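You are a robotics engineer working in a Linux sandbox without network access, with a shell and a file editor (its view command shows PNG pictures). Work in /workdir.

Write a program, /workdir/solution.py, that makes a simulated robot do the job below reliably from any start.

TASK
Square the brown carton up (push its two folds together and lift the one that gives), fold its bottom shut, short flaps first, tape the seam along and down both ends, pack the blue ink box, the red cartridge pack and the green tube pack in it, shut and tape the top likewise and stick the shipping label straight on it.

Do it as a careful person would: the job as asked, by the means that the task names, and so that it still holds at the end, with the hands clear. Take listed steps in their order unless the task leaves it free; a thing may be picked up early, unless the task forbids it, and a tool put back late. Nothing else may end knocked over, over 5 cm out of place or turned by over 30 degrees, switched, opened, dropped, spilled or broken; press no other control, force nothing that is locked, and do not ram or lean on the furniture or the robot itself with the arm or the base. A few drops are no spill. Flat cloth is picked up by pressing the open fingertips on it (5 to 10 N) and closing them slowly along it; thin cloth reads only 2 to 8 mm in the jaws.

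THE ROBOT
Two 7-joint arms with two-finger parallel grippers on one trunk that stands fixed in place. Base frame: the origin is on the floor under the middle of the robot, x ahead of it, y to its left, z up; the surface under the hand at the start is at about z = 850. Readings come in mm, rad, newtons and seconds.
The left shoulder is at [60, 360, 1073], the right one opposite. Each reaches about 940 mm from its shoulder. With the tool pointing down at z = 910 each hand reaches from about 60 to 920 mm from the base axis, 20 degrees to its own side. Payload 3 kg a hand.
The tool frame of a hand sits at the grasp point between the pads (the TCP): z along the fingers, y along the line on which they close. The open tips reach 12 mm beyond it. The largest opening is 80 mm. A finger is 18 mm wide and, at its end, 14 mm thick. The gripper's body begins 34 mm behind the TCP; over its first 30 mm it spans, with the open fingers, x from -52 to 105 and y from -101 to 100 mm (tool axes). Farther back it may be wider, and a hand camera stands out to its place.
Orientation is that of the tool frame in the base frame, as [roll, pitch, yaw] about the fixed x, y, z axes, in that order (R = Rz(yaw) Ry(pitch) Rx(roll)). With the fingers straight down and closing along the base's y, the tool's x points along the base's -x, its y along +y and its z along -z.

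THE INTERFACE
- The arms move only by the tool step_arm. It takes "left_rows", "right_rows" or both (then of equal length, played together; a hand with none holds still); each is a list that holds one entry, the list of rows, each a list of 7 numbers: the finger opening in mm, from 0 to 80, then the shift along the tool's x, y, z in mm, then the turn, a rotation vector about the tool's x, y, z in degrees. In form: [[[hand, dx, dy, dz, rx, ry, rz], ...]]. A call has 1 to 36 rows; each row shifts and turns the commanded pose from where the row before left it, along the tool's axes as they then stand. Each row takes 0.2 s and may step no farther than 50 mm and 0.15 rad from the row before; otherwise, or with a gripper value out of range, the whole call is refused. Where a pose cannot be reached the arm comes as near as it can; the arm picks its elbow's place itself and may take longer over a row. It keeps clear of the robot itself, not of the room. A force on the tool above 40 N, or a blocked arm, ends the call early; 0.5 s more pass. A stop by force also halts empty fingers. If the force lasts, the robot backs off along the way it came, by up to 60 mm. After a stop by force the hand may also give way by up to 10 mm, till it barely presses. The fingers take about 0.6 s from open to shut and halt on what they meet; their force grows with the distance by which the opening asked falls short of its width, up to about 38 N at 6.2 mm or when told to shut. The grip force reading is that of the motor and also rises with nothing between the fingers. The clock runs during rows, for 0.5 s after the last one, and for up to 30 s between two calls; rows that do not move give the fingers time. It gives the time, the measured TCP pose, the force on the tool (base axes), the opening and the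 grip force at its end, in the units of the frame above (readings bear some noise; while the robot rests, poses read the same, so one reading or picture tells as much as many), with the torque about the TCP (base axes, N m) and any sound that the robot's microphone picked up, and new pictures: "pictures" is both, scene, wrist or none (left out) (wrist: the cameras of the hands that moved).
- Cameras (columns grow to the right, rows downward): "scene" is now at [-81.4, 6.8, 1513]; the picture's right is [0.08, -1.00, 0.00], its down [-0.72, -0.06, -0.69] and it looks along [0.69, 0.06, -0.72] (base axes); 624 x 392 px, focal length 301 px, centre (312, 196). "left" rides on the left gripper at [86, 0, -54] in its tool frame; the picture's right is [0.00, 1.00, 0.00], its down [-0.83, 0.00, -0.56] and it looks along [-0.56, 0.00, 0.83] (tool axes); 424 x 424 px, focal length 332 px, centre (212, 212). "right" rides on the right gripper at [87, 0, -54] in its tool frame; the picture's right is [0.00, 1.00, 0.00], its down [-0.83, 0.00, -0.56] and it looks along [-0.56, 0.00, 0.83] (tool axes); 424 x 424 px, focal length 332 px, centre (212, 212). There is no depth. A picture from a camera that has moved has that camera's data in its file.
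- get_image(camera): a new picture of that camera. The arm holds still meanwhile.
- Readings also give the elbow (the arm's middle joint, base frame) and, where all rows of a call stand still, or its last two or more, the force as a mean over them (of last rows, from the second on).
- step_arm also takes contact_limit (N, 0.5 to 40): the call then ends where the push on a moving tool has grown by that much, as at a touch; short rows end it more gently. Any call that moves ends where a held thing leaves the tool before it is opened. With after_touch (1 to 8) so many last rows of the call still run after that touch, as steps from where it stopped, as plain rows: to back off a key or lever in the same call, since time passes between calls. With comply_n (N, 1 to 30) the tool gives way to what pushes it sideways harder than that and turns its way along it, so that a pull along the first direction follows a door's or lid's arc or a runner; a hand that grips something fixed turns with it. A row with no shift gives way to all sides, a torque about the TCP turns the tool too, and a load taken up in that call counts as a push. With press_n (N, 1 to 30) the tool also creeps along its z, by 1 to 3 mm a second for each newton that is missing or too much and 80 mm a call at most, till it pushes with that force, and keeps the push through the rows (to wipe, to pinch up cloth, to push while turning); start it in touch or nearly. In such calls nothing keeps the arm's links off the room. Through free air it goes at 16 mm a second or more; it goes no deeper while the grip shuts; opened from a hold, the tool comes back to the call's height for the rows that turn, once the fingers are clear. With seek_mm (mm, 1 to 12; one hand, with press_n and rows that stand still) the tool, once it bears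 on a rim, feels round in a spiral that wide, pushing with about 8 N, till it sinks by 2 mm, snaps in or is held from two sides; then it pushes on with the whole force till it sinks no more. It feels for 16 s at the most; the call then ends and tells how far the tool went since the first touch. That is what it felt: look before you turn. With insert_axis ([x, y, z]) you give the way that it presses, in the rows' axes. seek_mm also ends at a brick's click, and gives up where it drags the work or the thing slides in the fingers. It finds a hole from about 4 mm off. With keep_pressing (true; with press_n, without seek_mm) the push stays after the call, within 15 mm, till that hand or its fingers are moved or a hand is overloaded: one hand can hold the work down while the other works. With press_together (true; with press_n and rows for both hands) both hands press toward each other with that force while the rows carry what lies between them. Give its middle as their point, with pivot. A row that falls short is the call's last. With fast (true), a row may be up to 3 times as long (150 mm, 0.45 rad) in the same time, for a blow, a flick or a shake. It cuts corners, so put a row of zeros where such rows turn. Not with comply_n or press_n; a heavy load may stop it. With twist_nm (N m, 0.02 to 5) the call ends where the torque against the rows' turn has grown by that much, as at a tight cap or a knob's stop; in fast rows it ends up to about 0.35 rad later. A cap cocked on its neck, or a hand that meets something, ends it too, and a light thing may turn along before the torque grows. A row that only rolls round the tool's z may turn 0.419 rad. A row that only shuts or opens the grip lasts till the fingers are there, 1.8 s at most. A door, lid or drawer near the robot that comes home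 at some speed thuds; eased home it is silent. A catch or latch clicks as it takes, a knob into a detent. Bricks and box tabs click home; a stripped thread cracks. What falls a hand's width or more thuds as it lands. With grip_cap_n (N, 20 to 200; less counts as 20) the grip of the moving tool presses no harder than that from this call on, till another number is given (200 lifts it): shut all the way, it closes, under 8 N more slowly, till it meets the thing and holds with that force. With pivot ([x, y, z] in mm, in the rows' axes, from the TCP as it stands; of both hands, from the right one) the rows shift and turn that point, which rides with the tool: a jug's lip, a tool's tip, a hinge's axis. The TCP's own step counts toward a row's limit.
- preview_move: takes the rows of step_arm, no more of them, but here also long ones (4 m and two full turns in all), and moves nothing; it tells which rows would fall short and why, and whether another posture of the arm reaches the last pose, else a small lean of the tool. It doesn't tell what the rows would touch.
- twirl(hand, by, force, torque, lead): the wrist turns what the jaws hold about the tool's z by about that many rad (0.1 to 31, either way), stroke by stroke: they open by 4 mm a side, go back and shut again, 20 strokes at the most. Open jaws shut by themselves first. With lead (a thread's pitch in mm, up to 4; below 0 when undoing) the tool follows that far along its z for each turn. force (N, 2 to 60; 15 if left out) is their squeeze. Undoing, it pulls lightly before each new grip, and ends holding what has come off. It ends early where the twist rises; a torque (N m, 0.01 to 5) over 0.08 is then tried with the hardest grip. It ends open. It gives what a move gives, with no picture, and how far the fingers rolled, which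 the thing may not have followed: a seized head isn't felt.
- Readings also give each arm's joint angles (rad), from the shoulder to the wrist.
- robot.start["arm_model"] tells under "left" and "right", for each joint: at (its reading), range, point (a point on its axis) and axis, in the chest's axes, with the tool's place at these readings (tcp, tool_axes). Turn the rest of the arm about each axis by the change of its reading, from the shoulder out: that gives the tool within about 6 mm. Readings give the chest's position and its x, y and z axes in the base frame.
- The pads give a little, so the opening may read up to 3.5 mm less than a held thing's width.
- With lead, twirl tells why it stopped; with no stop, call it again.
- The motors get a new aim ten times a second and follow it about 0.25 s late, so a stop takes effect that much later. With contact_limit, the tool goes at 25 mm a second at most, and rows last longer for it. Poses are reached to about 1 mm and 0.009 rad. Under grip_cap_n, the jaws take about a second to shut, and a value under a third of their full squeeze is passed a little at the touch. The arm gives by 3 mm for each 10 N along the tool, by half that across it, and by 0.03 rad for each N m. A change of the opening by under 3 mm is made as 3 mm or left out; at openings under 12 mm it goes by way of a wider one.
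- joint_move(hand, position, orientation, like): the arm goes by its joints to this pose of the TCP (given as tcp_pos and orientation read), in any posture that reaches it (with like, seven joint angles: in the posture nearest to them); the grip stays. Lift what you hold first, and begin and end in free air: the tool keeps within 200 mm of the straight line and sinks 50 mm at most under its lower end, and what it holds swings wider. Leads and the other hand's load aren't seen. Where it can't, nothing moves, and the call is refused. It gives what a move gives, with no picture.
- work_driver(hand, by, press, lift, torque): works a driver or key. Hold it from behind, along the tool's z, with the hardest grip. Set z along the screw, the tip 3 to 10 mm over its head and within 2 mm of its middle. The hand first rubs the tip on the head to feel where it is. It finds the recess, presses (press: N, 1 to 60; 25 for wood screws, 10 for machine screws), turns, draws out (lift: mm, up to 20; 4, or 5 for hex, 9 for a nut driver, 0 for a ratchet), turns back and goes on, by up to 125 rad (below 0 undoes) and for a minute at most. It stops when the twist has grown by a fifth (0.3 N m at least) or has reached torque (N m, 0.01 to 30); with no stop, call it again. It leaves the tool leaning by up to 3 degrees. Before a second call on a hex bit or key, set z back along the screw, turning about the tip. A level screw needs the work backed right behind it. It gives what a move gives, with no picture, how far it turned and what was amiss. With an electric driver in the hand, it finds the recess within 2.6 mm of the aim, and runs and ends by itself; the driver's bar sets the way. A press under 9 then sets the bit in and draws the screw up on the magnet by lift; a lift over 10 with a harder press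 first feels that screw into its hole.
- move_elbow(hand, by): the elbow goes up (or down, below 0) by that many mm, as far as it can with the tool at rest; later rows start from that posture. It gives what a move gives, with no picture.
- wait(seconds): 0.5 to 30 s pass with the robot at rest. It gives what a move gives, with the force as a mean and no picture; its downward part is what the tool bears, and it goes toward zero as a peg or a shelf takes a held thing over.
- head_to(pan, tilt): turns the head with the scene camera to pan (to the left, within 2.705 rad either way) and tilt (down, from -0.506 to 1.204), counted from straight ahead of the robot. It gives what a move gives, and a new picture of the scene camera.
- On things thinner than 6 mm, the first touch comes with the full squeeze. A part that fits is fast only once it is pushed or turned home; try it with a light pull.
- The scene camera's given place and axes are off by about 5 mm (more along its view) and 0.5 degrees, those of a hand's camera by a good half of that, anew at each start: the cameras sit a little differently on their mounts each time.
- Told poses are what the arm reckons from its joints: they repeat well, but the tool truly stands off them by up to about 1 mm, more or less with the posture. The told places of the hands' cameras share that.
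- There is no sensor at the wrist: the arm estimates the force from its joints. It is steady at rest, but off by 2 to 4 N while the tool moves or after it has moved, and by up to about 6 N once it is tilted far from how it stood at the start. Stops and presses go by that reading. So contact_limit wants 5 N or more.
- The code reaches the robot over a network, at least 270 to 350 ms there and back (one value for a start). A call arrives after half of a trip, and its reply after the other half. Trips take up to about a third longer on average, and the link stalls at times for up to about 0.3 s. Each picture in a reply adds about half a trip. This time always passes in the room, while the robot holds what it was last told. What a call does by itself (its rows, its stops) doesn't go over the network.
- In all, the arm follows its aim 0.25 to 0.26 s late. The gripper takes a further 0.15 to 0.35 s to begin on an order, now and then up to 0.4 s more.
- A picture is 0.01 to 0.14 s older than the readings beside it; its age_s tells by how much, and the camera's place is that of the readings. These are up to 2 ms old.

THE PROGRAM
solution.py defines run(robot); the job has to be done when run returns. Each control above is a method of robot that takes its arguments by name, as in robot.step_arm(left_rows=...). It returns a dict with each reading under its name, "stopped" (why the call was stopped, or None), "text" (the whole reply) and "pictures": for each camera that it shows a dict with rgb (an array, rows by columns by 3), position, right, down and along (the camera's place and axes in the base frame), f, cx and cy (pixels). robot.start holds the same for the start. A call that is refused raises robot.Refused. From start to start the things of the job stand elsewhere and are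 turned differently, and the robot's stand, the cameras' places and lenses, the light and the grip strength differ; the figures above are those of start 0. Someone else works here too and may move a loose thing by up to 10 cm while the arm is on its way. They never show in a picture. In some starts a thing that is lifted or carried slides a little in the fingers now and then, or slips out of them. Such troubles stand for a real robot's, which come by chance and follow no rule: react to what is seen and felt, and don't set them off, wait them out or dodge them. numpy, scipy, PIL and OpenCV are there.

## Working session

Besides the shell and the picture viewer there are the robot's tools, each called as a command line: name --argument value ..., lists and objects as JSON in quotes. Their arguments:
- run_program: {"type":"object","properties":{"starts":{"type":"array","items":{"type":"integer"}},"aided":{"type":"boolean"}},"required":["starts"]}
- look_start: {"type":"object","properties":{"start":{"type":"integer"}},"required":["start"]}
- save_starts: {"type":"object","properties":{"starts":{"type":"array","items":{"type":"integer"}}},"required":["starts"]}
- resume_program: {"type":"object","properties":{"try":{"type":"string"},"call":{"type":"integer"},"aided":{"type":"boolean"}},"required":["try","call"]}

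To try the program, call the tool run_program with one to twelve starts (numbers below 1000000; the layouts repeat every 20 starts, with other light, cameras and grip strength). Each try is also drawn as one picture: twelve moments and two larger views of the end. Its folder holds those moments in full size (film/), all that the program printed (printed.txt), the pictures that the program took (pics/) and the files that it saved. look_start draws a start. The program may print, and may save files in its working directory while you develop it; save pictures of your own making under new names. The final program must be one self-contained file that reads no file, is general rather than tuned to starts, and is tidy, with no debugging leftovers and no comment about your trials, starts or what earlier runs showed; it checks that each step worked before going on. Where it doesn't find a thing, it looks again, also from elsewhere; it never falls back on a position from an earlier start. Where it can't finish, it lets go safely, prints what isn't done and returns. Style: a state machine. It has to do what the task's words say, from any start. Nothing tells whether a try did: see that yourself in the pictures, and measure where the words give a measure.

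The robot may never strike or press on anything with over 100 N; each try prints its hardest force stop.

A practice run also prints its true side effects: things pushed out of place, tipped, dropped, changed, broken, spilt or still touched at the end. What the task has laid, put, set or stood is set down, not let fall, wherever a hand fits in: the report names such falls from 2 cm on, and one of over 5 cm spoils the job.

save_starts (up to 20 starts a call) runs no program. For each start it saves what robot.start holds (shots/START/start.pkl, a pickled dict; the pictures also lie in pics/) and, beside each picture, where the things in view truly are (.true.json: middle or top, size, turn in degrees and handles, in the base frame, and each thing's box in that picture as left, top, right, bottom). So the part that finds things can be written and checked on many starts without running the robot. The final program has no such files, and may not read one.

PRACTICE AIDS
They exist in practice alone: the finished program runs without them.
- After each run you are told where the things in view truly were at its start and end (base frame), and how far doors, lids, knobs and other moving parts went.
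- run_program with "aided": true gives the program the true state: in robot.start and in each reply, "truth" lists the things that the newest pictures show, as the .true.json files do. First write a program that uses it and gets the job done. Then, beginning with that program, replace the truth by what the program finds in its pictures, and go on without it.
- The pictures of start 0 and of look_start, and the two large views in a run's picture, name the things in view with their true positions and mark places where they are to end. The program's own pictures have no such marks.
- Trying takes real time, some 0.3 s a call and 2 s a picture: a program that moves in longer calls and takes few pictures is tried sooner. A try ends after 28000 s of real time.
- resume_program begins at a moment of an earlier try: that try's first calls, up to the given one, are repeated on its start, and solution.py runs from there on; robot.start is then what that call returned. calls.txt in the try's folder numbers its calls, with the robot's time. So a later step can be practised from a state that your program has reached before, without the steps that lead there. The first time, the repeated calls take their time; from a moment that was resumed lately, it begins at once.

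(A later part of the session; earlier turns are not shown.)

```bash
cd /workdir && sed -n 345,670p dev/p_job.py
```

```text
        self.sight_folded_carton()
        taped, self.taped = self.taped and self.seam_shows_tape(), False
        self.arms.travel(paths(self.bench.where[CARTON] @ rz(-50), [hands_looking(200, self.rim + 90, -5)]))    # DBG
        snap('ends', LEFT, RIGHT, 'scene')    # DBG
        self.arms.travel(paths(self.bench.where[CARTON], [hands_looking(200, self.rim + 175, 10)]))    # DBG
        if not taped:
            return self.again(self.set_for_taping, "the seam is not taped")
        return self.done(self.turn_over if self.rim == RIM_BOTTOM else self.peel_label)

    # ---- a tape gun that has slipped from the fingers

    def seek_gun(self):
        """The pose of the gun's roll, found from afar and then from close by; None if it does not show."""
        def look_from(poses):
            for pose in poses:
                self.arms.travel({RIGHT: [leaned(RIGHT, pose, 200)]}, 80)
                views.append(self.cameras.look(RIGHT))
            return find_tumbled(views, TUMBLED_GUN, TABLE + self.rim + 100)

        views = [self.cameras.look("scene")]
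        handle = TUMBLED_GUN[0][1]
        x, y, _ = placed(look_from(OVERLOOKS), (-50, -10, 0)).clip((380, -600, 0), (820, 120, 0))
        roll = look_from(at(x, y, 1170) @ rz(bearing((x - 60, y + 360)) + turn) @ at(-110) @ DOWN for turn in (45, -45))
        return roll if sum(view.share("gun", handle, roll) > 0.35 for view in views) > 1 else None

    def fetch_gun(self):
        """Find the gun; bring it back to its place if it lies ready, or else one step nearer to lying so."""
        self.grip = None
        self.sight_folded_carton()
        self.arms.park()
        roll = self.seek_gun()
        if roll is None:
            self.arms.park()
            self.carry_carton(place_aside(self.bench, self.rim, self.creases()))
            raise Trouble("the tape gun is not in sight")
        gun = roll @ inv(GUN_ROLL)
        self.bench.where[GUN] = lying = on_table(*spot(gun))
        log('   NOTE tumbled', SPY.n, placed(gun, (0, 0, 29)), gun[:3, 0], gun[:3, 2], SPY.truth.get('red tape gun', {}).get('handles'))    # DBG
        if close(gun, lying, 20, 20):
            gun = lying
            handle = leaned(RIGHT, gun @ SHALLOW_GRIP)
            if awkwardness(handle) + hindrance(self.bench, handle, 50) < 100:
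                self.pick_gun()
                self.lay_gun_down()
                return self.retry
        if hold := grip_on_tumbled_gun(self.bench, gun):
            self.lift_gun(*hold)
            self.right_gun()
        elif way := drag_of_tumbled_gun(self.bench, gun):
            self.drag_gun(way)
        else:
            self.arms.park()
            self.carry_carton(place_aside(self.bench, self.rim, roll))
        return self.again(self.recover, "the tape gun did not lie ready")

    def drag_gun(self, way):
        """Slide the gun into the open under the fingertips."""
        self.arms.travel({RIGHT: [at(z=25) @ way[0]]}, 0)
        self.arms.feel(RIGHT, at(z=-20) @ way[0], 45)
        pressing = at(z=(self.arms.aim[RIGHT] - way[0])[2, 3] - 4)
        self.arms.move({RIGHT: [drawn_in(RIGHT, pressing @ pose) for pose in way]}, 10, settle=1)
        snap('hang', 'scene')    # DBG

    def lift_gun(self, grip, righting):
        """Lift the gun so lightly that it swings down if it is held by its handle."""
        self.arms.travel({RIGHT: [grip @ at(z=-50)]})
        self.arms.feel(RIGHT, grip, 15)
        self.arms.grip(RIGHT, 0, grip_cap_n=20)
        if not self.holds_gun(62):
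            raise Trouble("the tape gun is not in the fingers")
        self.righting = righting
        upright = at(*grip[:2, 3], TABLE + righting[0][2, 3]) @ lean(bearing(-grip[:, 0]), 0)
        self.arms.move({RIGHT: [drawn_in(RIGHT, pose) for pose in (at(z=30) @ grip, leaned(RIGHT, upright))]}, 15)

    def right_gun(self):
        """Lay the lifted gun hub up in the open."""
        way = list(open_place_for_gun(self.bench, [*self.righting, DEEP_GRIP], range(0, 360, 15)) @ np.array(self.righting))
        hanging = raised(self.arms.aim[RIGHT], way[0][2, 3])
        aside = at(y=(way[0] - hanging)[1, 3]) @ hanging
        self.arms.move({RIGHT: [drawn_in(RIGHT, pose) for pose in (hanging, aside, halfway(RIGHT, aside, way[0]), *way[:2])]}, 20)
        snap('hang', 'scene')    # DBG
        self.arms.move({RIGHT: [drawn_in(RIGHT, pose) for pose in way[2:]]}, 12, settle=1)
        self.arms.grip(RIGHT, 80)
        self.arms.move({RIGHT: [drawn_in(RIGHT, self.arms.aim[RIGHT] @ at(z=-70))]}, 10)
        snap('hang', 'scene')    # DBG

    # ---- packing

    def turn_over(self):
        """Turn the carton end over end between both hands."""
        self.retry = self.see_top_up
        start = self.sight_carton()
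        goal = place_for_packing(self.bench)

        def play(keys, count, step=40.0):
            keys = [key for pair in zip(keys, keys[1:]) for key in steps(*pair, count)]
            self.arms.move({hand: [blend(start, goal, key[0]) @ hands_turning(*key[1:])[hand] for key in keys]
                            for hand in HANDS}, step)

        self.arms.travel(paths(start, [hands_turning(115, 150, 0, 45), hands_turning(90, 0, 0, 45)]), 80)
        self.arms.move(paths(start, [hands_turning(74, 0, 0, 45)]), 3)
        play([(0, 74, 0, 0, 45), (0, 74, 117, 0, 60), (1, 74, 117, 60, 90), (1, 74, 117, 120, 90),
              (1, 74, 117, 180, 112), (1, 74, 8, 180, 112)], 11)
        play([(1, 74, 8, 180, 112), (1, 74, -3, 180, 112), (1, 90, -3, 180, 112), (1, 120, 150, 180, 112)], 4)
        self.bench.where[CARTON] = goal
        self.arms.park()
        return self.see_top_up

    def see_top_up(self):
        self.sight_carton()
        if self.seam_shows_tape():
            return self.again(self.turn_over, "the carton is still bottom up")
        self.rim, self.bench.things[CARTON] = RIM_TOP, carton_thing(RIM_TOP)
        self.retry = self.spread_flaps
        return self.spread_flaps

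    def spread_flaps(self):
        """Bend the long flaps outward, out of the packing hand's way."""
        self.sight_carton()
        self.work([within_long_flaps(90, 130), within_long_flaps(62, 100)])
        self.work([within_long_flaps(62, 60)]
                  + [within_long_flaps(*on_flap(FLANK, 60, -angle, -HALF_BOARD)) for angle in range(0, 73, 6)], 8)
        self.work([within_long_flaps(115, 50), within_long_flaps(115, 130)], 20)
        self.bench.things[CARTON] = SPREAD_CARTON
        self.sight_carton()
        self.arms.park()
        return self.take_pack

    def take_pack(self):
        self.retry = self.look_inside
        name = self.unpacked[0]
        _, width, height = PACKS[name]
        place = self.bench.where[name]
        aslant = rz(bearing(-(inv(place) @ on_pack(name, place))[:, 0])) @ at(-55, 0, 145) @ lean(0, 4)    # against glare
        grip = on_pack(name, self.sight(name, {LEFT: aslant}, 0.1))
        carton = self.bench.where[CARTON]
        if nearness(SPREAD_CARTON, carton, hand_points(grip), 3) and not close(place_for_packing(self.bench), carton, 15, 5):
            return self.again(self.raise_flaps, "it lies too near to the carton")
        opening = cheapest((width + 20, width + 14, width + 8), lambda gap: -gap,
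                           lambda gap: self.bench.crowding(hand_points(grip, gap), 14 + 5 * self.setbacks, name))
        self.arms.travel({LEFT: [at(z=45) @ grip]}, opening)
        self.arms.lift_elbow(LEFT)
        self.arms.feel(LEFT, grip, 7)
        self.arms.grip(LEFT, 0)
        if not height - 4 < self.arms.gap(LEFT) < width + 3:
            raise Trouble(f"the {name} is not in the fingers")
        self.pack_rest = self.arms.aim[LEFT]
        self.arms.move({LEFT: [drawn_in(LEFT, at(z=lift) @ self.pack_rest) for lift in (10, 30, 230)]})
        return self.stow_pack

    def stow_pack(self):
        """The blue box goes across the far end, the red pack in the middle and the green one on that."""
        name = self.unpacked[0]
        along, height, roll = {BLUE: (16, 56, 14), RED: (-3, 42, -4), GREEN: (0, 66, 0)}[name]
        self.sight_carton(hands=[RIGHT])
        self.arms.park([RIGHT])
        self.arms.travel(paths(self.creases(), [in_carton(along, 260, roll)]))
        self.arms.lift_elbow(LEFT)
        self.arms.feel(LEFT, self.creases() @ in_carton(along, height, roll)[LEFT], 95 - height)
        self.arms.grip(LEFT, self.arms.gap(LEFT) + 11)
        self.pack_rest = None
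        if name == BLUE:
            self.work([in_carton(along, 85, roll), in_carton(-along, 85, -roll)], 10)
            self.arms.grip(LEFT, 0)
            self.work([in_carton(-along, 48, -roll), in_carton(0, 45)], 6)
            for opening in (20, 35, 50, 65, 80):
                self.work([in_carton(0, 45)], opening=opening)
        self.work([in_carton(0, 260)], 15)
        return self.look_inside

    def look_inside(self):
        name = self.unpacked[0]
        self.arms.travel(paths(self.creases(), [in_carton(0, 260)]), 80)
        inside_of_carton = block((-END, END), (-FLANK, FLANK), (40,))
        if self.cameras.look(LEFT).share(THINGS[name].shape[0][0], [inside_of_carton], self.bench.where[CARTON]) < 0.04:
            return self.take_pack
        self.unpacked.pop(0)
        del self.bench.things[name], self.bench.where[name]
        return self.done(self.take_pack if self.unpacked else self.raise_flaps)

    def raise_flaps(self):
        """Bend the long flaps back till they stand nearly upright by themselves."""
        self.arms.park()
        self.sight_carton()
        self.work([outside_long_flaps(175, 110), outside_long_flaps(150, 38)])
        self.work([outside_long_flaps(*on_flap(FLANK, 50, angle)) for angle in range(-51, -8, 6)], 7)
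        self.work([outside_long_flaps(100, 60), outside_long_flaps(150, 120)], 20)
        self.bench.things[CARTON] = carton_thing(RIM_TOP, -9)
        self.retry = self.make_way if self.unpacked else self.set_for_taping
        return self.retry

    def make_way(self):
        """Carry the carton away from the packs that are still to go in."""
        self.sight_carton()
        self.carry_carton(place_for_packing(self.bench))
        self.retry = self.spread_flaps
        return self.spread_flaps

    # ---- the label

    def peel_label(self):
        """Lift the label's free end with the lower finger, pinch it and peel the label off its feeder."""
        self.sight_carton()
        self.arms.park([LEFT])
        place = self.bench.where[LABEL]
        x, y, _ = spot(place)
        view = on_table(x, y, bearing((x - 60, y + 360))) @ at(z=205) @ DOWN
        label = self.sight(LABEL, {RIGHT: inv(place) @ view})
        self.pinch, at_feeder, self.at_carton = grip_on_label(self.arms, label, self.creases())
        log('  label grip', self.pinch, np.round(at_feeder, 2).tolist(), np.round(self.at_carton, 2).tolist())    # DBG

        def way(*keys):
            return [label @ peeling_label(*key, self.pinch) for key in keys]

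        self.arms.rise([RIGHT], 1130)
        self.arms.swing(RIGHT, *way((-52, 160)), at_feeder)
        self.arms.travel({RIGHT: way((-52, 160), (-52, 100), (-52, 63))}, 40)
        self.arms.move({RIGHT: way((-52, 63), (-19, 61), (-19, 75))}, 5, settle=2)
        with contextlib.suppress(Trouble):    # the jolt of the pads on thin paper may halt them
            self.arms.grip(RIGHT, 0)
        self.retry = self.stick_label
        self.arms.move({RIGHT: way((-19, 75), (-14, 96), (8, 140))}, 4)
        self.arms.move({RIGHT: way((8, 200))}, 10, settle=2)
        if not self.cameras.look(RIGHT).paper_in_pads():
            self.retry = self.peel_label
            raise Trouble("the label is not in the fingers")
        return self.stick_label

    def stick_label(self):
        """Set the hanging edge on the carton and lay the label down from it.

        The left hand pins it there while the right one draws its finger off the glue.
        """
        def way(*keys):
            return [{RIGHT: laying_label(*key, self.pinch)} for key in keys]

        self.arms.swing(RIGHT, self.creases() @ laying_label(65, 200, self.pinch), self.at_carton)
        self.retry = self.press_label
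        self.arms.travel(paths(self.creases(), [at_long_flap(LEFT, 130, 70, 67, 55)]), 50)
        self.arms.travel(paths(self.creases(), way((65, 200), (60, 130))))
        self.work(way((59, 85)), 15)
        self.work(way(*((angle, 75) for angle in (59, 59, 59, 52, 45, 38, 30, 22, 15, 8, 2))), 4)
        self.work([at_long_flap(LEFT, -20, 20, 67, 55)], 20)
        self.work([at_long_flap(LEFT, -20, -1.5, 67, 55)], 3, settle=3)
        laid, normal = laying_label(2, 75, self.pinch), np.array([sin(45), 0, cos(45)])
        self.work([{RIGHT: at(*8 * normal) @ laid}], 3, opening=16, settle=4)
        self.work([{RIGHT: at(*up * normal) @ laid @ at(z=-back)} for up, back in ((5, 12), (2, 30), (2, 60))], 3)
        self.work([at_long_flap(LEFT, -20, 20, 67, 55), at_long_flap(LEFT, 130, 70, 67, 55)], 15)
        self.arms.park()
        return self.press_label

    def press_label(self):
        """See that the label lies straight in its place, and press it on all along."""
        def way(along, *heights):
            return [{RIGHT: LABEL_PLACE @ at(along, 0, height + 12) @ DOWN} for height in heights]

        self.arms.travel(paths(self.creases(), way(0, 130)), 80)
        snap('label4', RIGHT)    # DBG
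        if self.cameras.look(RIGHT).share("card", [block((-50, 50), (-33, 33), (0,))], self.creases() @ LABEL_PLACE) > 0.3:
            return self.again(self.peel_label, "the label is not in its place")
        for along in (38, 0, -38):
            self.work(way(along, 25), opening=24)
            self.work(way(along, 0, 0, 25), 4)
        self.arms.park()
        return self.done(None)

    # ---- going on, trying again and giving up

    def done(self, state):
        """One part of the job is done; the next begins with that state."""
        self.undone.pop(0)
        self.retry, self.setbacks = state, 0
        return state

    def again(self, state, why):
        print(f"Could not yet {self.undone[0]}: {why}.")
        log('AGAIN', why)    # DBG
        self.setbacks += 1
        return state if self.setbacks <= SETBACKS_BORNE else self.give_up

    def let_go(self):
        """Put back what is in the fingers, and take both hands clear."""
        self.arms.call("wait", seconds=0.5)
        if self.righting is not None and self.holds_gun(62):
            self.right_gun()
        elif self.grip is not None and self.gun_rest is not None and self.holds_gun():
            along = placed(inv(self.creases()) @ self.arms.aim[RIGHT] @ inv(self.grip), ROLLER)[0]
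            self.arms.move({RIGHT: [drawn_in(RIGHT, at(np.sign(along) * 20, 0, 110) @ self.arms.aim[RIGHT])]}, 15)
            self.return_gun()
        if self.pack_rest is not None and self.arms.gap(LEFT) > 20:
            self.arms.rise([LEFT], 1110, 15)
            self.arms.travel({LEFT: [at(z=25) @ self.pack_rest]})
            self.arms.feel(LEFT, at(z=3) @ self.pack_rest, 25)
            self.arms.grip(LEFT, self.arms.gap(LEFT) + 10)
        self.righting = self.pack_rest = None
        for hand in HANDS:
            if self.arms.gap(hand) > self.arms.opening[hand] + 8:
                self.arms.grip(hand, self.arms.gap(hand) + 15)
        self.arms.park()

    def recover(self):
        self.let_go()
        self.survey()
        gun_astray = self.gun_rest is not None and self.retry == self.inspect_seam
        return self.fetch_gun if gun_astray and self.setbacks < SETBACKS_BORNE else self.retry

    def give_up(self):
        try:
            self.let_go()
        except Trouble as trouble:
            print(f"Could not take the hands clear: {trouble}.")

    def run(self, state):
        while state:
            try:
                state = state()
            except Trouble as trouble:
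                state = self.again(self.recover, trouble)
        if self.gun_rest is not None:
            self.undone.append("put the tape gun back")
        print("Not done: " + ", ".join(self.undone) + "." if self.undone else "The job is done.")


def run(robot):
    job = Job(robot)
    job.run(job.look_around)
```

```bash
cd /workdir && cat dev/p_moves.py dev/p_geo.py
```

```text
# --------------------------------------------------------------------------- stances of the hands

# A stance is a pose for each hand, in the frame of the thing that is worked on.

def paths(frame, stances):
    return {hand: [frame @ stance[hand] for stance in stances] for hand in stances[0]}


def from_side(hand, tilt):
    return lean(-90 * SIDE[hand], tilt)


def hands_looking(out, height, tilt, along=0.0):
    return {hand: at(along, SIDE[hand] * out, height) @ from_side(hand, tilt) for hand in HANDS}


ABOVE_GUN = {RIGHT: at(30, 0, 140) @ DOWN}
DEEP_GRIP = at(*GUN_GRIP) @ at(z=3) @ DOWN    # next to the heavy roll
SHALLOW_GRIP = at(-10, 0, 44) @ DOWN
OVERLOOKS = at(400, -330, 1250) @ lean(20, 0), at(600, -130, 1250) @ lean(0, -10), at(660, -380, 1200) @ lean(85, 0)
HANDLE_END = at(-42, 0, 29)


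def on_edge(roll):
    """The gun on an edge, from where it would lie if it tipped over."""
    return at(z=29 * cos(roll) + max(-79 * sin(roll), 46 * sin(roll)) + 5) @ rx(roll) @ at(z=-29)


def righting_by_handle(end):
    """The hand's way that lays the gun hub up when it hangs by its handle's end, from where it is to lie.

    The fingers close along that end's y.  If that runs along the hub, the gun is set on its roll and tipped over.
    """
    ends = [on_edge(roll) @ end for roll in ((-90, -70, -45) if abs(end[2, 1]) > 0.5 else (0,))]
    up = np.sign(ends[0][2, 2])
    way = [ends[0] @ at(along, 0, up * height) @ ry(90 + up * (90 - tilt))
           for along, height, tilt in ((220, 310, 0), (220, 290, 45), (170, 235, 45), (100, 180, 45), (45, 110, 25), (10, 45, 5))]
    return way + [pose @ ry(90 + up * 90) for pose in ends]


def righting_by_roll(grip, up):
    """The hand's way that tips the gun over, hub up, when it is held across its roll."""
    return [at(z=lift) @ on_edge(up * roll) @ grip for lift, roll in ((120, 90), (30, 90), (0, 70), (0, 45))]


def hands_at_folds(lift=0.0, angle=2.0, roll=0.0, pitch=0.0, left_tilt=4.0, right_tilt=6.0, squeeze=7.0):
    """Fingertips on the two folds of the carton, whose walls stand at that angle to each other."""
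    tube = at(z=3.0 + lift + 110 * sin(roll) + 75 * sin(angle - roll)) @ ry(pitch) @ rx(roll)
    fold = np.array([110 + 75 * cos(angle), -75 * sin(angle)])
    fold -= squeeze * fold / np.linalg.norm(fold)
    return {hand: tube @ at(-27, *SIDE[hand] * fold) @ from_side(hand, tilt) @ BACK_EDGE
            for hand, tilt in zip(HANDS, (left_tilt, right_tilt))}


# The share of the way to the standing place, then the arguments of hands_at_folds.
OPENING_KEYS = np.array([(0, 0, 2, 0, 0, 4, 6, 7), (0, 0, 10, 0, 0, 4, 6, 7), (0, 0, 20, 0, 0, 4, 6, 5),
                         (0, 0, 30, 0, 0, 4, 6, 4)])
STANDING_KEYS = np.array([OPENING_KEYS[-1], (0, 25, 38, 14, 0, 34, 7, 3), (0.3, 105, 55, 27.5, 0, 97, 42, 2),
                          (0.7, 105, 70, 35, 45, 105, 35, 2), (1, 50, 90, 45, 90, 115, 25, 2),
                          (1, 5, 92, 46, 90, 115, 25, 2), (1, -29, 115, 57.5, 90, 117, 22, 2),
                          (1, -41.5, 130, 65, 90, 115, 25, 2), (1, -15.5, 100, 50, 90, 110, 30, 2),
                          (1, 9, 80, 45, 90, 100, 40, 2)])
STOOD_UP = rz(43)    # how the seam then runs


def hands_at_flanks(rim, out, lift=0.0):
    """Open fingertips against the two long walls."""
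    height, tilt = (155, 60) if rim == RIM_BOTTOM else (100, 45)
    return {hand: at(0, SIDE[hand] * out, height + lift) @ from_side(hand, tilt) @ BACK_EDGE for hand in HANDS}


def hands_turning(out, lift, pitch, tilt):
    """Open fingertips against the two long walls of a carton that is being turned over."""
    edge = at(z=9) @ from_side(LEFT, tilt) @ BACK_EDGE if tilt < 90 else at(z=-9) @ from_side(LEFT, tilt) @ FRONT_EDGE
    return {hand: at(z=93 + lift) @ ry(pitch) @ rz(90 - 90 * SIDE[hand]) @ at(y=out) @ edge for hand in HANDS}


# The stances from here on are given from the middle of the carton's upper creases.

def on_flap(crease, radius, angle, outside=HALF_BOARD):
    """How far out and how high a point on a flap lies when the flap leans inward by the angle."""
    return crease - radius * sin(angle) + outside * cos(angle), radius * cos(angle) + outside * sin(angle)


def at_far_flap(out, height, roll=0.0):
    return {LEFT: at(out, 40, height - 4) @ ry(-roll) @ from_side(LEFT, 0) @ at(0, -40, -12)}


def at_near_flap(out, height, across=-40.0):
    return {RIGHT: at(-out, across, height - 4) @ ry(-30) @ from_side(RIGHT, 0) @ at(0, 54, -12)}


def at_long_flap(hand, out, height, along=45.0, tilt=50.0):
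    return {hand: at(along, SIDE[hand] * out, height) @ from_side(hand, tilt) @ FRONT_EDGE}


def within_long_flaps(out, height):
    return {**at_long_flap(LEFT, out, height, 0, 15), **at_long_flap(RIGHT, out, height, 0, 15)}


def outside_long_flaps(out, height):
    return {**at_long_flap(LEFT, out, height, 0), **at_long_flap(RIGHT, out, height, 0)}


def astride_seam(out, height, along=-85.0):
    """The left fingers, 50 mm apart, across the near end of the seam."""
    return {LEFT: at(along, out, height) @ lean(0, 20) @ at(-9, -25, -12)}


def gun_at(along, height, tilt, across=0.0):
    """The pose of the tape gun, nose down, for a place of its roller."""
    return at(along, across, height + HALF_BOARD) @ ry(90 + tilt) @ rx(90) @ at(*-ROLLER)


def tipping_gun(along, ahead, rim):
    """The gun beside the carton: level, tipped nose down about its roller low over the table, and lifted over the rim."""
    level, upright = at(along + ahead, -280, 129 - rim), gun_at(along, 118 - rim, 0, -220) @ at(*ROLLER)
    return [blend(level, upright, share) @ at(*-ROLLER) for share in np.linspace(0, 1, 5)] + [gun_at(along, 45, 0, -190)]


def in_carton(along, height, roll=0.0):
    return {LEFT: at(along, 13, height - RIM_TOP) @ ry(-roll) @ from_side(LEFT, -23)}


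LABEL_PLACE = at(-5, -25, HALF_BOARD)


def pinching(slope, yaw, camera_side):
    """The hand on the label's free end, from the line where that end bends up."""
    return ry(slope) @ at(-30) @ rz(yaw) @ ry(90) @ rz(90 * camera_side)


def peeling_label(along, height, pinch):
    return at(along, 0, height) @ pinching(40, *pinch)


def laying_label(angle, radius, pinch):
    """On an arc about the place where the label's hanging edge meets the carton."""
    return LABEL_PLACE @ at(55 - radius * cos(angle), 0, radius * sin(angle)) @ pinching(45, *pinch)


def on_pack(name, place):
    """The left hand's grip on a pack that lies there, whichever way round suits the arm better."""
    grips = [place @ rz(turn) @ at(-11, 0, PACKS[name][2] - 5) @ lean(0, -23) for turn in (0, 180)]
    return leaned(LEFT, min((grip for grip in grips if abs(twist(LEFT, grip)) < 150),
                            key=lambda grip: abs(twist(LEFT, grip)) + 8 * max(0.0, stretch(LEFT, grip) - ARM_LENGTH)))


"""Erect, tape, pack, seal and label a carton with two arms.

Lengths are in mm and angles in degrees.  Poses are 4 x 4 matrices in the base frame.
"""
import collections
import contextlib
import functools
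import itertools

import cv2
import numpy as np
from scipy.spatial.transform import Rotation

LEFT, RIGHT = HANDS = ("left", "right")
SIDE = {LEFT: 1, RIGHT: -1}
TABLE = 850.0


class Trouble(Exception):
    """A step did not go as it should."""


class OutOfReach(Trouble):
    """An arm has ended short of a pose."""


# --------------------------------------------------------------------------- geometry

inv = np.linalg.inv


def at(x=0.0, y=0.0, z=0.0):
    pose = np.eye(4)
    pose[:3, 3] = x, y, z
    return pose


def about(axis, angle):
    i, j = (axis + 1) % 3, (axis + 2) % 3
    pose = np.eye(4)
    pose[i, i] = pose[j, j] = cos(angle)
    pose[j, i], pose[i, j] = sin(angle), -sin(angle)
    return pose


def rx(angle):
    return about(0, angle)


def ry(angle):
    return about(1, angle)


def rz(angle):
    return about(2, angle)


def sin(angle):
    return np.sin(np.radians(angle))


def cos(angle):
    return np.cos(np.radians(angle))


def wrap(angle, period=360.0):
    return (angle + period / 2) % period - period / 2


def bearing(vector):
    return float(np.degrees(np.arctan2(vector[1], vector[0])))


def on_table(x, y, yaw):
    return at(x, y, TABLE) @ rz(yaw)


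def raised(pose, height):
    return at(z=max(0.0, height - pose[2, 3])) @ pose


def spot(pose):
    """The x, y and yaw of a pose."""
    return np.array([pose[0, 3], pose[1, 3], bearing(pose[:, 0])])


def placed(pose, points):
    return np.asarray(points, float) @ pose[:3, :3].T + pose[:3, 3]


def turn_between(a, b):
    """The rotation vector, in a's axes and in degrees, that turns a into b."""
    return np.degrees(Rotation.from_matrix(a[:3, :3].T @ b[:3, :3]).as_rotvec())


def apart(a, b):
    """The distance and the angle between two poses."""
    return np.linalg.norm(a[:3, 3] - b[:3, 3]), np.linalg.norm(turn_between(a, b))


def close(a, b, distance, angle):
    d, t = apart(a, b)
    return d <= distance and t <= angle


def blend(a, b, share):
    pose = at(*(a[:3, 3] + share * (b[:3, 3] - a[:3, 3])))
    pose[:3, :3] = a[:3, :3] @ Rotation.from_rotvec(np.radians(share * turn_between(a, b))).as_matrix()
    return pose


def steps(start, end, count):
    """Evenly spaced values after start, up to and with end."""
    return list(np.linspace(start, end, count + 1)[1:])


def lean(heading, tilt):
    """Fingers tilted from straight down toward a heading, the camera behind them."""
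    return rz(heading) @ ry(180 - tilt)


def block(xs, ys, zs):
    return np.array(list(itertools.product(xs, ys, zs)), float)


def cloud(*spans):
    """Points 25 mm apart at most throughout a box."""
    return block(*(np.linspace(low, high, 2 + int(abs(high - low) // 25)) for low, high in spans))


def drum(x, y, radius, zs):
    return np.array([(x + radius * cos(a), y + radius * sin(a), z) for a in range(0, 360, 15) for z in zs])


def inside(polygon, point):
    """How far a point lies within the polygon, seen from above."""
    return cv2.pointPolygonTest(polygon, (float(point[0]), float(point[1])), True)
```

```bash
cd /workdir && cat dev/p_plan.py
```

```text
# --------------------------------------------------------------------------- room on the table

def nearness(thing, pose, points, wanted):
    """0 if the points keep the wanted distance from the thing; the nearer they come, the more."""
    local = placed(inv(pose), points)
    total = 0.0
    for x, y, half_x, half_y, radius, top in thing.solids:
        over = np.abs(local[:, :2] - (x, y)) - (half_x, half_y)
        beside = np.hypot(*over.clip(0).T) + np.maximum(*over.T).clip(max=0) - radius
        total += max(0.0, wanted - np.maximum(beside, 3 * (local[:, 2] - top)).min()) ** 2
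    return total


class Bench:
    """What is known of the table and of the things on it."""

    def __init__(self):
        self.things = dict(THINGS)
        self.where = {}
        self.table = None

    def crowding(self, points, wanted, but=CARTON):
        return sum(nearness(self.things[name], pose, points, wanted) for name, pose in self.where.items() if name != but)

    def lifted_clear(self, pose, but):
        """A hand's pose, raised till it is clear of the things."""
        while self.crowding(hand_points(pose), 15, but):
            pose = at(z=5) @ pose
        return pose

    def on_leaflet(self, name, pose):
        """Whether what looks like a thing is only a part of the printed leaflet."""
        return name != LEAFLET and LEAFLET in self.where and nearness(THINGS[LEAFLET], self.where[LEAFLET], [pose[:3, 3]], 0) > 0

    def overhang(self, points, wanted):
        return sum(max(0.0, wanted - inside(self.table, point)) ** 2 for point in points)

    def hardship(self, place, stances, load, opening=80.0):
        """How badly a place suits the hands' stances and a load, all given in the place's own frame."""
        poses = [(hand, place @ pose) for stance in stances for hand, pose in stance.items()]
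        points = np.vstack([hand_points(pose, opening) for _, pose in poses] + [placed(place, load)])
        return self.crowding(points, 20) + sum(hard_to_reach(*pose) for pose in poses)

    def unfitness(self, place, stances, load):
        """The hardship of a place, and how far the standing carton would overhang the table there."""
        return self.hardship(place, stances, load) + self.overhang(placed(place, block((-END, END), (-FLANK, FLANK), (0,))), 5)


def cheapest(options, bound, extra):
    """The option with the least sum of two costs; the second is reckoned only where it can matter."""
    best, least = None, np.inf
    for option in sorted(options, key=bound):
        if bound(option) >= least:
            break
        total = bound(option) + extra(option)
        if total < least:
            best, least = option, total
    return best


def spots(xs, ys, yaws):
    return [np.array(option, float) for option in itertools.product(xs, ys, yaws)]


def place_for_squaring(bench):
    """Where to slide the flat carton so that both folds can be got at."""
    start = bench.where[CARTON]
    sheet = cloud((-129, 129), (-186, 186), (5, 5))[::2]
    stances = [hands_at_folds(squeeze=-8)]

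    def effort(shift):
        x, _, yaw = spot(start) + shift
        return (150 * shift.any() + np.linalg.norm(shift * (1, 1, 3))
                + 0.1 * max(0, abs(x - 550) - 80) ** 2 + max(0, abs(yaw) - 20) ** 2)

    def trouble(shift):
        place = on_table(*spot(start) + shift)
        swept = np.vstack([placed(blend(start, place, share), sheet) for share in steps(0, 1, 3)])
        return (bench.hardship(place, stances, sheet[:0], 16) + 3 * bench.crowding(swept, 6)
                + bench.overhang(placed(place, [(-50, -186, 0), (-50, 186, 0)]), 15))

    shifts = spots(range(-120, 121, 10), range(-100, 101, 10), range(-48, 49, 4))
    return on_table(*spot(start) + cheapest(shifts, effort, trouble))


def place_for_standing(bench):
    """Where to stand the opened carton on its end, its two folds to the left and right."""
    stances = [hands_at_folds(*key[1:]) for key in STANDING_KEYS[-3:]]
    stances.append({hand: STOOD_UP @ pose for hand, pose in hands_at_flanks(RIM_BOTTOM, 125, 155).items()})
    tube = np.vstack([cloud((-170, 170), (-60, 60), (0, 258)), cloud((-110, 110), (-135, 135), (0, 50))])
    return on_table(*cheapest(
        spots(range(420, 681, 10), range(-160, 81, 10), (-15, 0, 15)),
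        lambda s: np.linalg.norm((s - (520, -20, 0)) * (1, 1, 3)),
        lambda s: bench.hardship(on_table(*s), stances, tube, 16) + bench.overhang([s], 130)))


def place_for_taping(bench, rim):
    """Where both arms get round the carton, and the gun gets at both its ends."""
    now = bench.where[CARTON]
    far, near = (at(z=rim) @ gun_at(*key) @ DEEP_GRIP for key in ((140, -20, 20), (-134, -30, -52)))
    stances = [hands_at_flanks(rim, 92)]
    load = np.vstack([cloud((-END, END), (-FLANK, FLANK), (0, 50)), cloud((200, 215), (-110, 30), (rim - 60, rim + 120))])

    def discomfort(option):
        place = on_table(*option)
        return (0.01 * np.sum(((option - (550, 0, -8)) * (1, 1, 6)) ** 2) + 8 * cramp(RIGHT, place @ near) ** 2
                + 0.3 * (strain(RIGHT, place @ near) + strain(RIGHT, place @ far)) ** 2)

    def trouble(option):
        place = on_table(*option)
        return bench.unfitness(place, stances, load) + 100 * (not close(place, now, 1, 1))

    options = spots(range(420, 681, 10), range(-140, 131, 10), range(-24, 9, 4)) + [spot(now)]
    return on_table(*cheapest(options, discomfort, trouble))


def place_for_packing(bench):
    """Where to set the carton down top up, so that the left hand still gets at each pack."""
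    now = spot(bench.where[CARTON])
    grips = [on_pack(name, pose) for name, pose in bench.where.items() if name in PACKS]
    hands, wrists = np.vstack([hand_points(grip) for grip in grips]), np.vstack([wrist_points(LEFT, grip) for grip in grips])
    stances = [hands_turning(90, 0, 180, 112), in_carton(16, 260 + RIM_TOP)]
    load = cloud((-END, END + 30), (-FLANK, FLANK), (0, 25))

    def effort(option):
        askew = option[2] - bearing(option - (60, 360, 0))    # the forearm should not come in over the near flap
        return 60 * any(option != now) + np.linalg.norm((option - now) * (1, 1, 3)) + max(0.0, 27 - askew) ** 2

    def trouble(option):
        place = on_table(*option)
        return (bench.unfitness(place, stances, load) + nearness(SPREAD_CARTON, place, hands, 20)
                + 0.2 * nearness(SPREAD_CARTON, place, wrists, 10))

    options = spots(range(460, 681, 10), range(-180, 81, 10), range(-30, 31, 5)) + [now]
    return on_table(*cheapest(options, effort, trouble))


def place_for_gun(bench, home):
    """The place nearest to its own at which the gun's handle can be gripped well down."""
    points = np.vstack([hand_points(DEEP_GRIP, 50), GUN_POINTS])

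    def place(shift):
        return home @ GUN_MIDDLE @ at(*shift[:2]) @ rz(shift[2]) @ inv(GUN_MIDDLE)

    def trouble(shift):
        return 5 * bench.crowding(placed(place(shift), points), 8, GUN) + 0.05 * strain(RIGHT, place(shift) @ DEEP_GRIP) ** 2

    shifts = spots(range(-120, 61, 10), range(-60, 61, 10), (-10, 0, 10))
    return place(cheapest(shifts, lambda s: 40 * s.any() + np.linalg.norm(s * (1, 1, 2)), trouble))


def way_for_tipping(bench, rim):
    """The gun's poses while it is tipped: in free space, and well away from the table's edge."""
    creases = bench.where[CARTON] @ at(z=rim)

    def trouble(way):
        points = np.vstack([placed(pose, np.vstack([hand_points(DEEP_GRIP, 22), GUN_POINTS])) for pose in way])
        return (bench.crowding(points, 25, GUN) + sum(hard_to_reach(RIGHT, pose @ DEEP_GRIP) for pose in way)
                + 0.001 * bench.overhang([placed(pose, ROLLER) for pose in way], 300))

    options = itertools.product((60, 180), range(60, 261, 20))
    return min(([creases @ pose for pose in tipping_gun(along, ahead, rim)] for ahead, along in options), key=trouble)


def awkwardness(pose):
    """How badly a pose with the fingers more or less down suits the right arm."""
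    return max(0.0, abs(twist(RIGHT, pose)) - 130) ** 2 + hard_to_reach(RIGHT, pose)


def hindrance(bench, pose, opening):
    """How badly the table and the things round the gun are in the right hand's way."""
    points = hand_points(pose, opening)
    forearm = placed(pose, (0, 0, -207)) - 0.1 * to_wrist(RIGHT, pose) - (0, 0, 60)
    return bench.crowding(points, 10, GUN) + bench.crowding([forearm], 100, GUN) + max(0.0, TABLE + 10 - points[:, 2].min()) ** 2


def grip_on_tumbled_gun(bench, gun):
    """The hand's pose on the handle's end or on the upright roll, and its way for righting the gun; None without room."""
    def effort(option):
        return awkwardness(option[0]) + 800 * (1 + option[0][2, 2]) ** 2

    def trouble(option):
        body = placed(inv(gun) @ option[0], HAND_BODY)
        return hindrance(bench, option[0], 80) + sum(max(0.0, wanted - np.linalg.norm(body - part, axis=1).min()) ** 2
                                                     for part, wanted in ((GUN_ROLL[:3, 3], 70), (ROLLER, 35), (GUN_GRIP, 35)))

    if abs(gun[2, 2]) < 0.55:
        up = np.sign(gun[2, 1])
        grips = [GUN_ROLL @ rz(angle) @ at(y=32 * up) @ rx(90 * up) @ rz(side) for angle in range(-45, 46, 15) for side in (0, 180)]
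        options = [(gun @ grip, righting_by_roll(grip, up)) for grip in grips]
    else:
        ends = [HANDLE_END @ rx(face) for face in (0, 90, 180, 270)]
        options = [(gun @ end @ ry(angle) @ at(z=-2), righting_by_handle(end)) for end in ends for angle in range(-15, 196, 15)]
    best = cheapest(options, effort, trouble)
    log('   NOTE grip', len(best[1]), best[0][:3, 3], best[0][:3, 2], round(twist(RIGHT, best[0])), round(effort(best)), round(trouble(best)))    # DBG
    return best if awkwardness(best[0]) + trouble(best) < 300 else None


def drag_of_tumbled_gun(bench, gun):
    """The hand's way into the open with its fingertips on top of the roll; None if there is no room."""
    lying = on_table(*spot(gun))
    top = placed(gun @ GUN_ROLL, TUMBLED_GUN[1][1][0])[:, 2].max()
    poses = [at(*(gun @ GUN_ROLL)[:2, 3], top + 12) @ lean(heading, 0) @ rx(roll) @ ry(pitch)
             for heading, roll, pitch in itertools.product(range(0, 360, 15), range(-30, 31, 15), range(-40, 41, 20))]
    touch = cheapest(poses, lambda pose: awkwardness(pose) + 400 * (1 + pose[2, 2]), lambda pose: hindrance(bench, pose, 0))
    x, y, _ = spot(open_place_for_gun(bench, [inv(lying) @ touch], [spot(gun)[2]])) - spot(lying)
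    way = [shift @ touch for shift in (at(), at(0, y / 3), at(0, 2 * y / 3), at(0, y), at(x, y))]
    log('   NOTE touch', touch[:3, 3], touch[:3, 2], round(twist(RIGHT, touch)), [round(awkwardness(pose) + hindrance(bench, pose, 0)) for pose in way])    # DBG
    return way if max(awkwardness(pose) + hindrance(bench, pose, 0) for pose in way) < 300 else None


def place_aside(bench, rim, pose):
    """Where the carton is well away from a pose."""
    stances, load = [hands_at_flanks(rim, 92)], cloud((-END, END), (-FLANK, FLANK), (0, 50))
    roll = np.append(pose[:2, 3], TABLE)
    return on_table(*cheapest(
        spots(range(400, 681, 10), range(-10, 131, 10), (-15, 0, 15)),
        lambda s: 0.02 * nearness(bench.things[CARTON], on_table(*s), [roll, roll - (60, 30, 0)], 250),
        lambda s: 10 * bench.unfitness(on_table(*s), stances, load)))


def open_place_for_gun(bench, way, yaws):
    """Where there is room for the gun, and for a way of the hand that ends on it."""
    gun = cloud((-60, 247), (-70, 80), (5, 5))[::2]

    def place(option):
        return on_table(*option) @ inv(GUN_MIDDLE)

    def effort(option):
        return 0.002 * np.sum((option[:2] - (540, -280)) ** 2) + sum(awkwardness(place(option) @ pose) for pose in way)

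    def trouble(option):
        points = placed(place(option), np.vstack([gun, hand_points(way[-1]), hand_points(HANDLE_END @ DOWN)]))
        return bench.crowding(points, 25, GUN) + bench.overhang(placed(place(option), block((-60, 247), (0,), (0,))), 50)

    return place(cheapest(spots(range(440, 681, 30), range(-400, -159, 30), yaws), effort, trouble))


def grip_on_label(arms, label, creases):
    """How the label's end is best pinched, and the arm's postures for that at the feeder and at the carton."""
    def follow(poses, joints):
        slack = 0.3
        for pose in poses:
            joints, room = arms.posture(RIGHT, pose, joints)
            slack = min(slack, room)
        return slack, joints

    best, most = None, -np.inf
    for yaw, side in itertools.product((0, 15, -15, 30, -30, -45), (1, -1)):
        laying, at_carton = follow([creases @ laying_label(*key, (yaw, side)) for key in ((2, 75), (65, 200))],
                                   [0.8, -0.1, 0.0, 2.2, -1.0, 0.8, -1.5 - 1.5 * side])
        for wrist in (2.3, 0.0, -2.3):
            peeling, at_feeder = follow([label @ peeling_label(*key, (yaw, side)) for key in ((-19, 60), (8, 200), (-52, 160))],
                                        [0.4, 0.1, -0.6, 2.4, wrist, 0.5, -0.7])
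            worth = min(laying, peeling) - abs(yaw) / 250 + 0.05 * side
            if min(laying, peeling) > 0 and worth > most:
                best, most = ((yaw, side), at_feeder, at_carton), worth
    if best is None:
        raise Trouble("the label is out of reach")
    return best
```

```bash
cd /workdir && cat dev/p_arm.py
```

```text
# --------------------------------------------------------------------------- arms

DOWN = lean(0, 0)
FRONT_EDGE, BACK_EDGE = at(-9, 0, -12), at(9, 0, -12)    # from an edge of the fingertips to the TCP
PARKED = {hand: at(420, 430 * SIDE[hand], 1200) @ DOWN for hand in HANDS}
ARM_LENGTH = 706.0
OVERHEAD = 1100.0    # a hand at this height passes over the carton
REST_JOINTS = [0.0, 0.0, 0.0, 2.0, 0.0, 1.3, 0.0]
HAND_BODY = np.vstack([cloud((-20, 20), (-102, 102), (-110, -34)), cloud((-52, -28), (-17, 17), (-80, -45)),
                       cloud((72, 105), (-15, 15), (-82, -50)), cloud((-44, 44), (-44, 44), (-250, -110))])


def hand_points(pose, opening=80.0):
    """Points all over a hand, for judging the room it needs."""
    fingers = [cloud((-9, 9), (side * opening / 2, side * (opening / 2 + thickness)), depth)
               for side in (1, -1) for thickness, depth in ((14, (-8, 12)), (24, (-34, -24)))]
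    return placed(pose, np.vstack([HAND_BODY] + fingers))


def to_wrist(hand, pose):
    """From the shoulder to the wrist."""
    return placed(pose, (0, 0, -207)) - (60, 360 * SIDE[hand], 1073)


def wrist_points(hand, pose):
    """Points all over the forearm's end, which stands out from the hand toward the elbow."""
    to_elbow = ((0, 0, 270) - 0.8 * to_wrist(hand, pose)) @ pose[:3, :3]
    return placed(pose @ rz(bearing(to_elbow)), cloud((50, 130), (-95, 95), (-210, -160)))


def strain(hand, pose):
    """By how much a pose puts the wrist uncomfortably near to or far from the shoulder."""
    reach = np.linalg.norm(to_wrist(hand, pose))
    return max(0.0, 305 - reach, reach - 740)


def stretch(hand, pose):
    """How long the arm has to be for a pose; its last joint sits 88 mm to the side of the wrist."""
    arm = to_wrist(hand, pose) @ pose[:3, :3]
    return np.hypot(np.hypot(*arm[:2]) - 88, arm[2])


def hard_to_reach(hand, pose):
    return max(0.0, stretch(hand, pose) - ARM_LENGTH) ** 2 + 0.3 * strain(hand, pose) ** 2


def drawn_in(hand, pose, most=ARM_LENGTH):
    """The pose, shifted level toward the shoulder as far as the arm needs."""
    while stretch(hand, pose) > most:
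        pose = at(*-0.003 * to_wrist(hand, pose)[:2]) @ pose
    return pose


def leaned(hand, pose, pivot=0.0):
    """The pose, tilted toward the shoulder as far as the arm needs, about a point that far below it."""
    hinge = at(*pose[:3, 3]) @ at(z=-pivot) @ rz(bearing(to_wrist(hand, pose)))
    poses = [hinge @ ry(-tilt) @ inv(hinge) @ pose for tilt in range(35)]
    return next((pose for pose in poses if stretch(hand, pose) <= ARM_LENGTH), poses[-1])


def twist(hand, pose):
    """How far the wrist of a hand that points down is turned from the middle of its range."""
    return wrap(bearing(-pose[:3, 0]) - bearing(to_wrist(hand, pose)) + 45 * SIDE[hand])


def halfway(hand, start, end):
    """A pose between two others, by way of which the wrist does not run into its stop."""
    middle = blend(start, end, 0.5)
    astray = abs(wrap(twist(hand, middle) - (twist(hand, start) + twist(hand, end)) / 2)) > 90
    if astray and max(start[2, 2], end[2, 2]) < -0.7:
        return at(*middle[:3, 3]) @ lean(bearing(middle[:3, 0]), 0)
    return middle


def cramp(hand, pose):
    """A folded arm cannot point its hand straight away from the shoulder: by how much it comes too near to that."""
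    arm = to_wrist(hand, pose)
    return max(0.0, 30 - np.degrees(np.arccos(arm @ pose[:3, 2] / np.linalg.norm(arm))))


class Arms:
    """Moves the hands through lists of poses, and keeps the latest readings."""

    def __init__(self, robot):
        self.robot = robot
        self.reading = robot.start
        self.aim = {hand: self.pose(hand) for hand in HANDS}
        self.opening = {hand: 80.0 for hand in HANDS}
        self.heard = ""

    def pose(self, hand):
        pose = at(*self.reading[hand + "_tcp_pos"])
        pose[:3, :3] = Rotation.from_euler("xyz", self.reading[hand + "_orientation"]).as_matrix()
        return pose

    def gap(self, hand):
        return self.reading[hand + "_finger_gap"]

    def call(self, control, **arguments):
        try:
            reply = getattr(self.robot, control)(**arguments)
        except self.robot.Refused as refusal:
            raise Trouble(f"{control} was refused: {refusal}") from refusal
        if "left_tcp_pos" in reply:
            self.reading = reply
        self.heard += " ".join(line for line in reply["text"].splitlines() if line.startswith("heard"))
        return reply

    def rows(self, paths, step, turn):
        poses = {hand: [self.aim[hand]] for hand in paths}
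        for index in range(max(map(len, paths.values()))):
            legs = {hand: (poses[hand][-1], path[min(index, len(path) - 1)]) for hand, path in paths.items()}
            count = max(1, int(np.ceil(np.max([np.divide(apart(*leg), (step, turn)) for leg in legs.values()]))))
            for hand, leg in legs.items():
                most = max(ARM_LENGTH, *(stretch(hand, pose) + 1 for pose in leg))
                poses[hand] += [drawn_in(hand, blend(*leg, share), most) for share in steps(0, 1, count)]
        return {hand: [[self.opening[hand], *map(float, (inv(a) @ b)[:3, 3]), *map(float, turn_between(a, b))]
                       for a, b in zip(way, way[1:])] for hand, way in poses.items()}

    def move(self, paths, step=40.0, opening=None, settle=0, **options):
        """Play a path for each given hand, in step with one another, at so many mm a row."""
        if opening is not None:
            self.opening.update({hand: float(np.clip(opening, 0, 80)) for hand in paths})
        rows = self.rows({hand: path + path[-1:] * settle for hand, path in paths.items()}, step, 8.0)
        for first in range(0, max(map(len, rows.values())), 36):
            reply = self.call("step_arm", **{hand + "_rows": [rows[hand][first:first + 36]] for hand in rows}, **options)
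            if reply["stopped"] or "short by" in reply["text"]:
                self.aim.update({hand: self.pose(hand) for hand in paths})
                raise Trouble(reply["stopped"]) if reply["stopped"] else OutOfReach("a pose is out of reach")
        self.aim.update({hand: path[-1] for hand, path in paths.items()})

    def travel(self, goals, opening=None):
        """Go up, across and down to the start of each path, then along it; allow for what a hand is off by."""
        ways = {}
        for hand, path in goals.items():
            start, end = self.aim[hand], path[0]
            height = max(end[2, 3], OVERHEAD if apart(start, end)[1] > 45 else min(start[2, 3], OVERHEAD))
            start, end = raised(start, height), raised(end, height)
            ways[hand] = [drawn_in(hand, pose) for pose in (start, halfway(hand, start, end), end, *path[:-1])] + path[-1:]
        self.move(ways, opening=opening, settle=2)
        for hand in goals:
            self.aim[hand] = at(*0.7 * (self.pose(hand) - self.aim[hand])[:3, 3].clip(-3, 3)) @ self.aim[hand]

    def feel(self, hand, pose, slack):
        """Go gently toward a pose; a touch within so many mm of it counts as being there."""
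        try:
            self.move({hand: [pose]}, 5, settle=1, contact_limit=10)
        except Trouble:
            if not close(self.aim[hand], pose, slack, 5):
                raise

    def grip(self, hand, opening, **options):
        self.move({hand: [self.aim[hand]]}, opening=opening, settle=1, **options)

    def rise(self, hands, height, step=40.0):
        """Go straight up to at least that height."""
        paths = {hand: [drawn_in(hand, raised(self.aim[hand], height))]
                 for hand in hands if self.aim[hand][2, 3] < height - 1}
        if paths:
            self.move(paths, step)

    def try_swing(self, hand, pose, joints):
        """Go by the joints to a pose in free air, in the posture nearest to the given one, if the robot finds a way."""
        try:
            reply = self.call("joint_move", hand=hand, position=pose[:3, 3].tolist(), like=list(map(float, joints)),
                              orientation=Rotation.from_matrix(pose[:3, :3]).as_euler("xyz").tolist())
        except Trouble:
            return False
        self.aim[hand] = self.pose(hand)
        if reply["stopped"]:
            raise Trouble(reply["stopped"])
        return True

    def swing(self, hand, pose, joints=REST_JOINTS):
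        """Go by the joints to a pose in free air, if need be by way of postures in between."""
        for _ in range(8):
            if self.try_swing(hand, pose, joints):
                return
            way = steps(self.reading[hand + "_joint angles"], self.posture(hand, pose, joints)[0], 8)
            for posture, level in itertools.product((way[3], way[5], way[1], way[0]), (1250, OVERHEAD, 1400)):
                between = self.linkage(hand, posture)[0]
                between[2, 3] = level
                if self.try_swing(hand, between, posture):
                    break
        raise Trouble("the arm finds no way")

    def lift_elbow(self, hand):
        with contextlib.suppress(Trouble):
            self.call("move_elbow", hand=hand, by=150)

    def linkage(self, hand, joints):
        """For given joint angles, the hand's pose, a point on each joint's axis and each axis."""
        model = self.robot.start["arm_model"][hand]
        link, points, axes = at(*self.reading["chest position"]), [], []
        for point, axis, angle in zip(model["point"], model["axis"], np.subtract(joints, model["at"])):
            points.append(placed(link, point))
            axes.append(link[:3, :3] @ axis)
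            hinge = at(*point)
            hinge[:3, :3] = cv2.Rodrigues(np.multiply(axis, angle))[0]
            link = link @ hinge @ at(*np.negative(point))
        tool = at(*model["tcp"])
        tool[:3, :3] = np.transpose(model["tool_axes"])
        return link @ tool, points, axes

    def posture(self, hand, pose, joints):
        """Joint angles near the given ones that reach the pose, and their least distance from a stop."""
        low, high = np.transpose(self.robot.start["arm_model"][hand]["range"])
        for _ in range(40):
            now, points, axes = self.linkage(hand, joints)
            miss = np.append((pose - now)[:3, 3] / 300, now[:3, :3] @ np.radians(turn_between(now, pose)))
            room = np.minimum(joints - low, high - joints)
            if np.linalg.norm(miss) < 0.003:
                return joints, room.min()
            jacobian = np.vstack([np.cross(axes, now[:3, 3] - points).T / 300, np.transpose(axes)])
            ease = np.clip(room / 0.4, 0.05, 1.0)
            change = ease * (jacobian.T @ np.linalg.solve((jacobian * ease) @ jacobian.T + 0.001 * np.eye(6), miss))
            joints = np.clip(joints + change * min(1.0, 0.3 / np.abs(change).max()), low, high)
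        return joints, -1.0

    def park(self, hands=HANDS):
        for hand in hands:
            with contextlib.suppress(OutOfReach):
                self.rise([hand], 1150)
        for hand in hands:
            if not close(self.aim[hand], PARKED[hand], 5, 2):
                self.swing(hand, PARKED[hand])


class Cameras:
    """Takes pictures, and learns each camera's colour cast and offset from them."""

    def __init__(self, arms):
        self.arms = arms
        self.casts = {camera: [] for camera in (*HANDS, "scene")}
        self.offsets = {camera: [] for camera in self.casts}
        self.latest = {}

    def look(self, camera):
        picture = self.arms.call("get_image", camera=camera)["pictures"][camera]
        casts, offsets = self.casts[camera], self.offsets[camera]
        plain = View(picture)
        cast = plain.cast()
        offset = plain.offset() if camera in HANDS and self.arms.gap(camera) > 79.5 else None
        casts += [] if cast is None else [cast]
        offsets += [] if offset is None else [offset]
        self.latest[camera] = View(picture, np.median(casts or [(0, 0)], axis=0), np.median(offsets or [(0, 0, 0)], axis=0))
        return self.latest[camera]
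```

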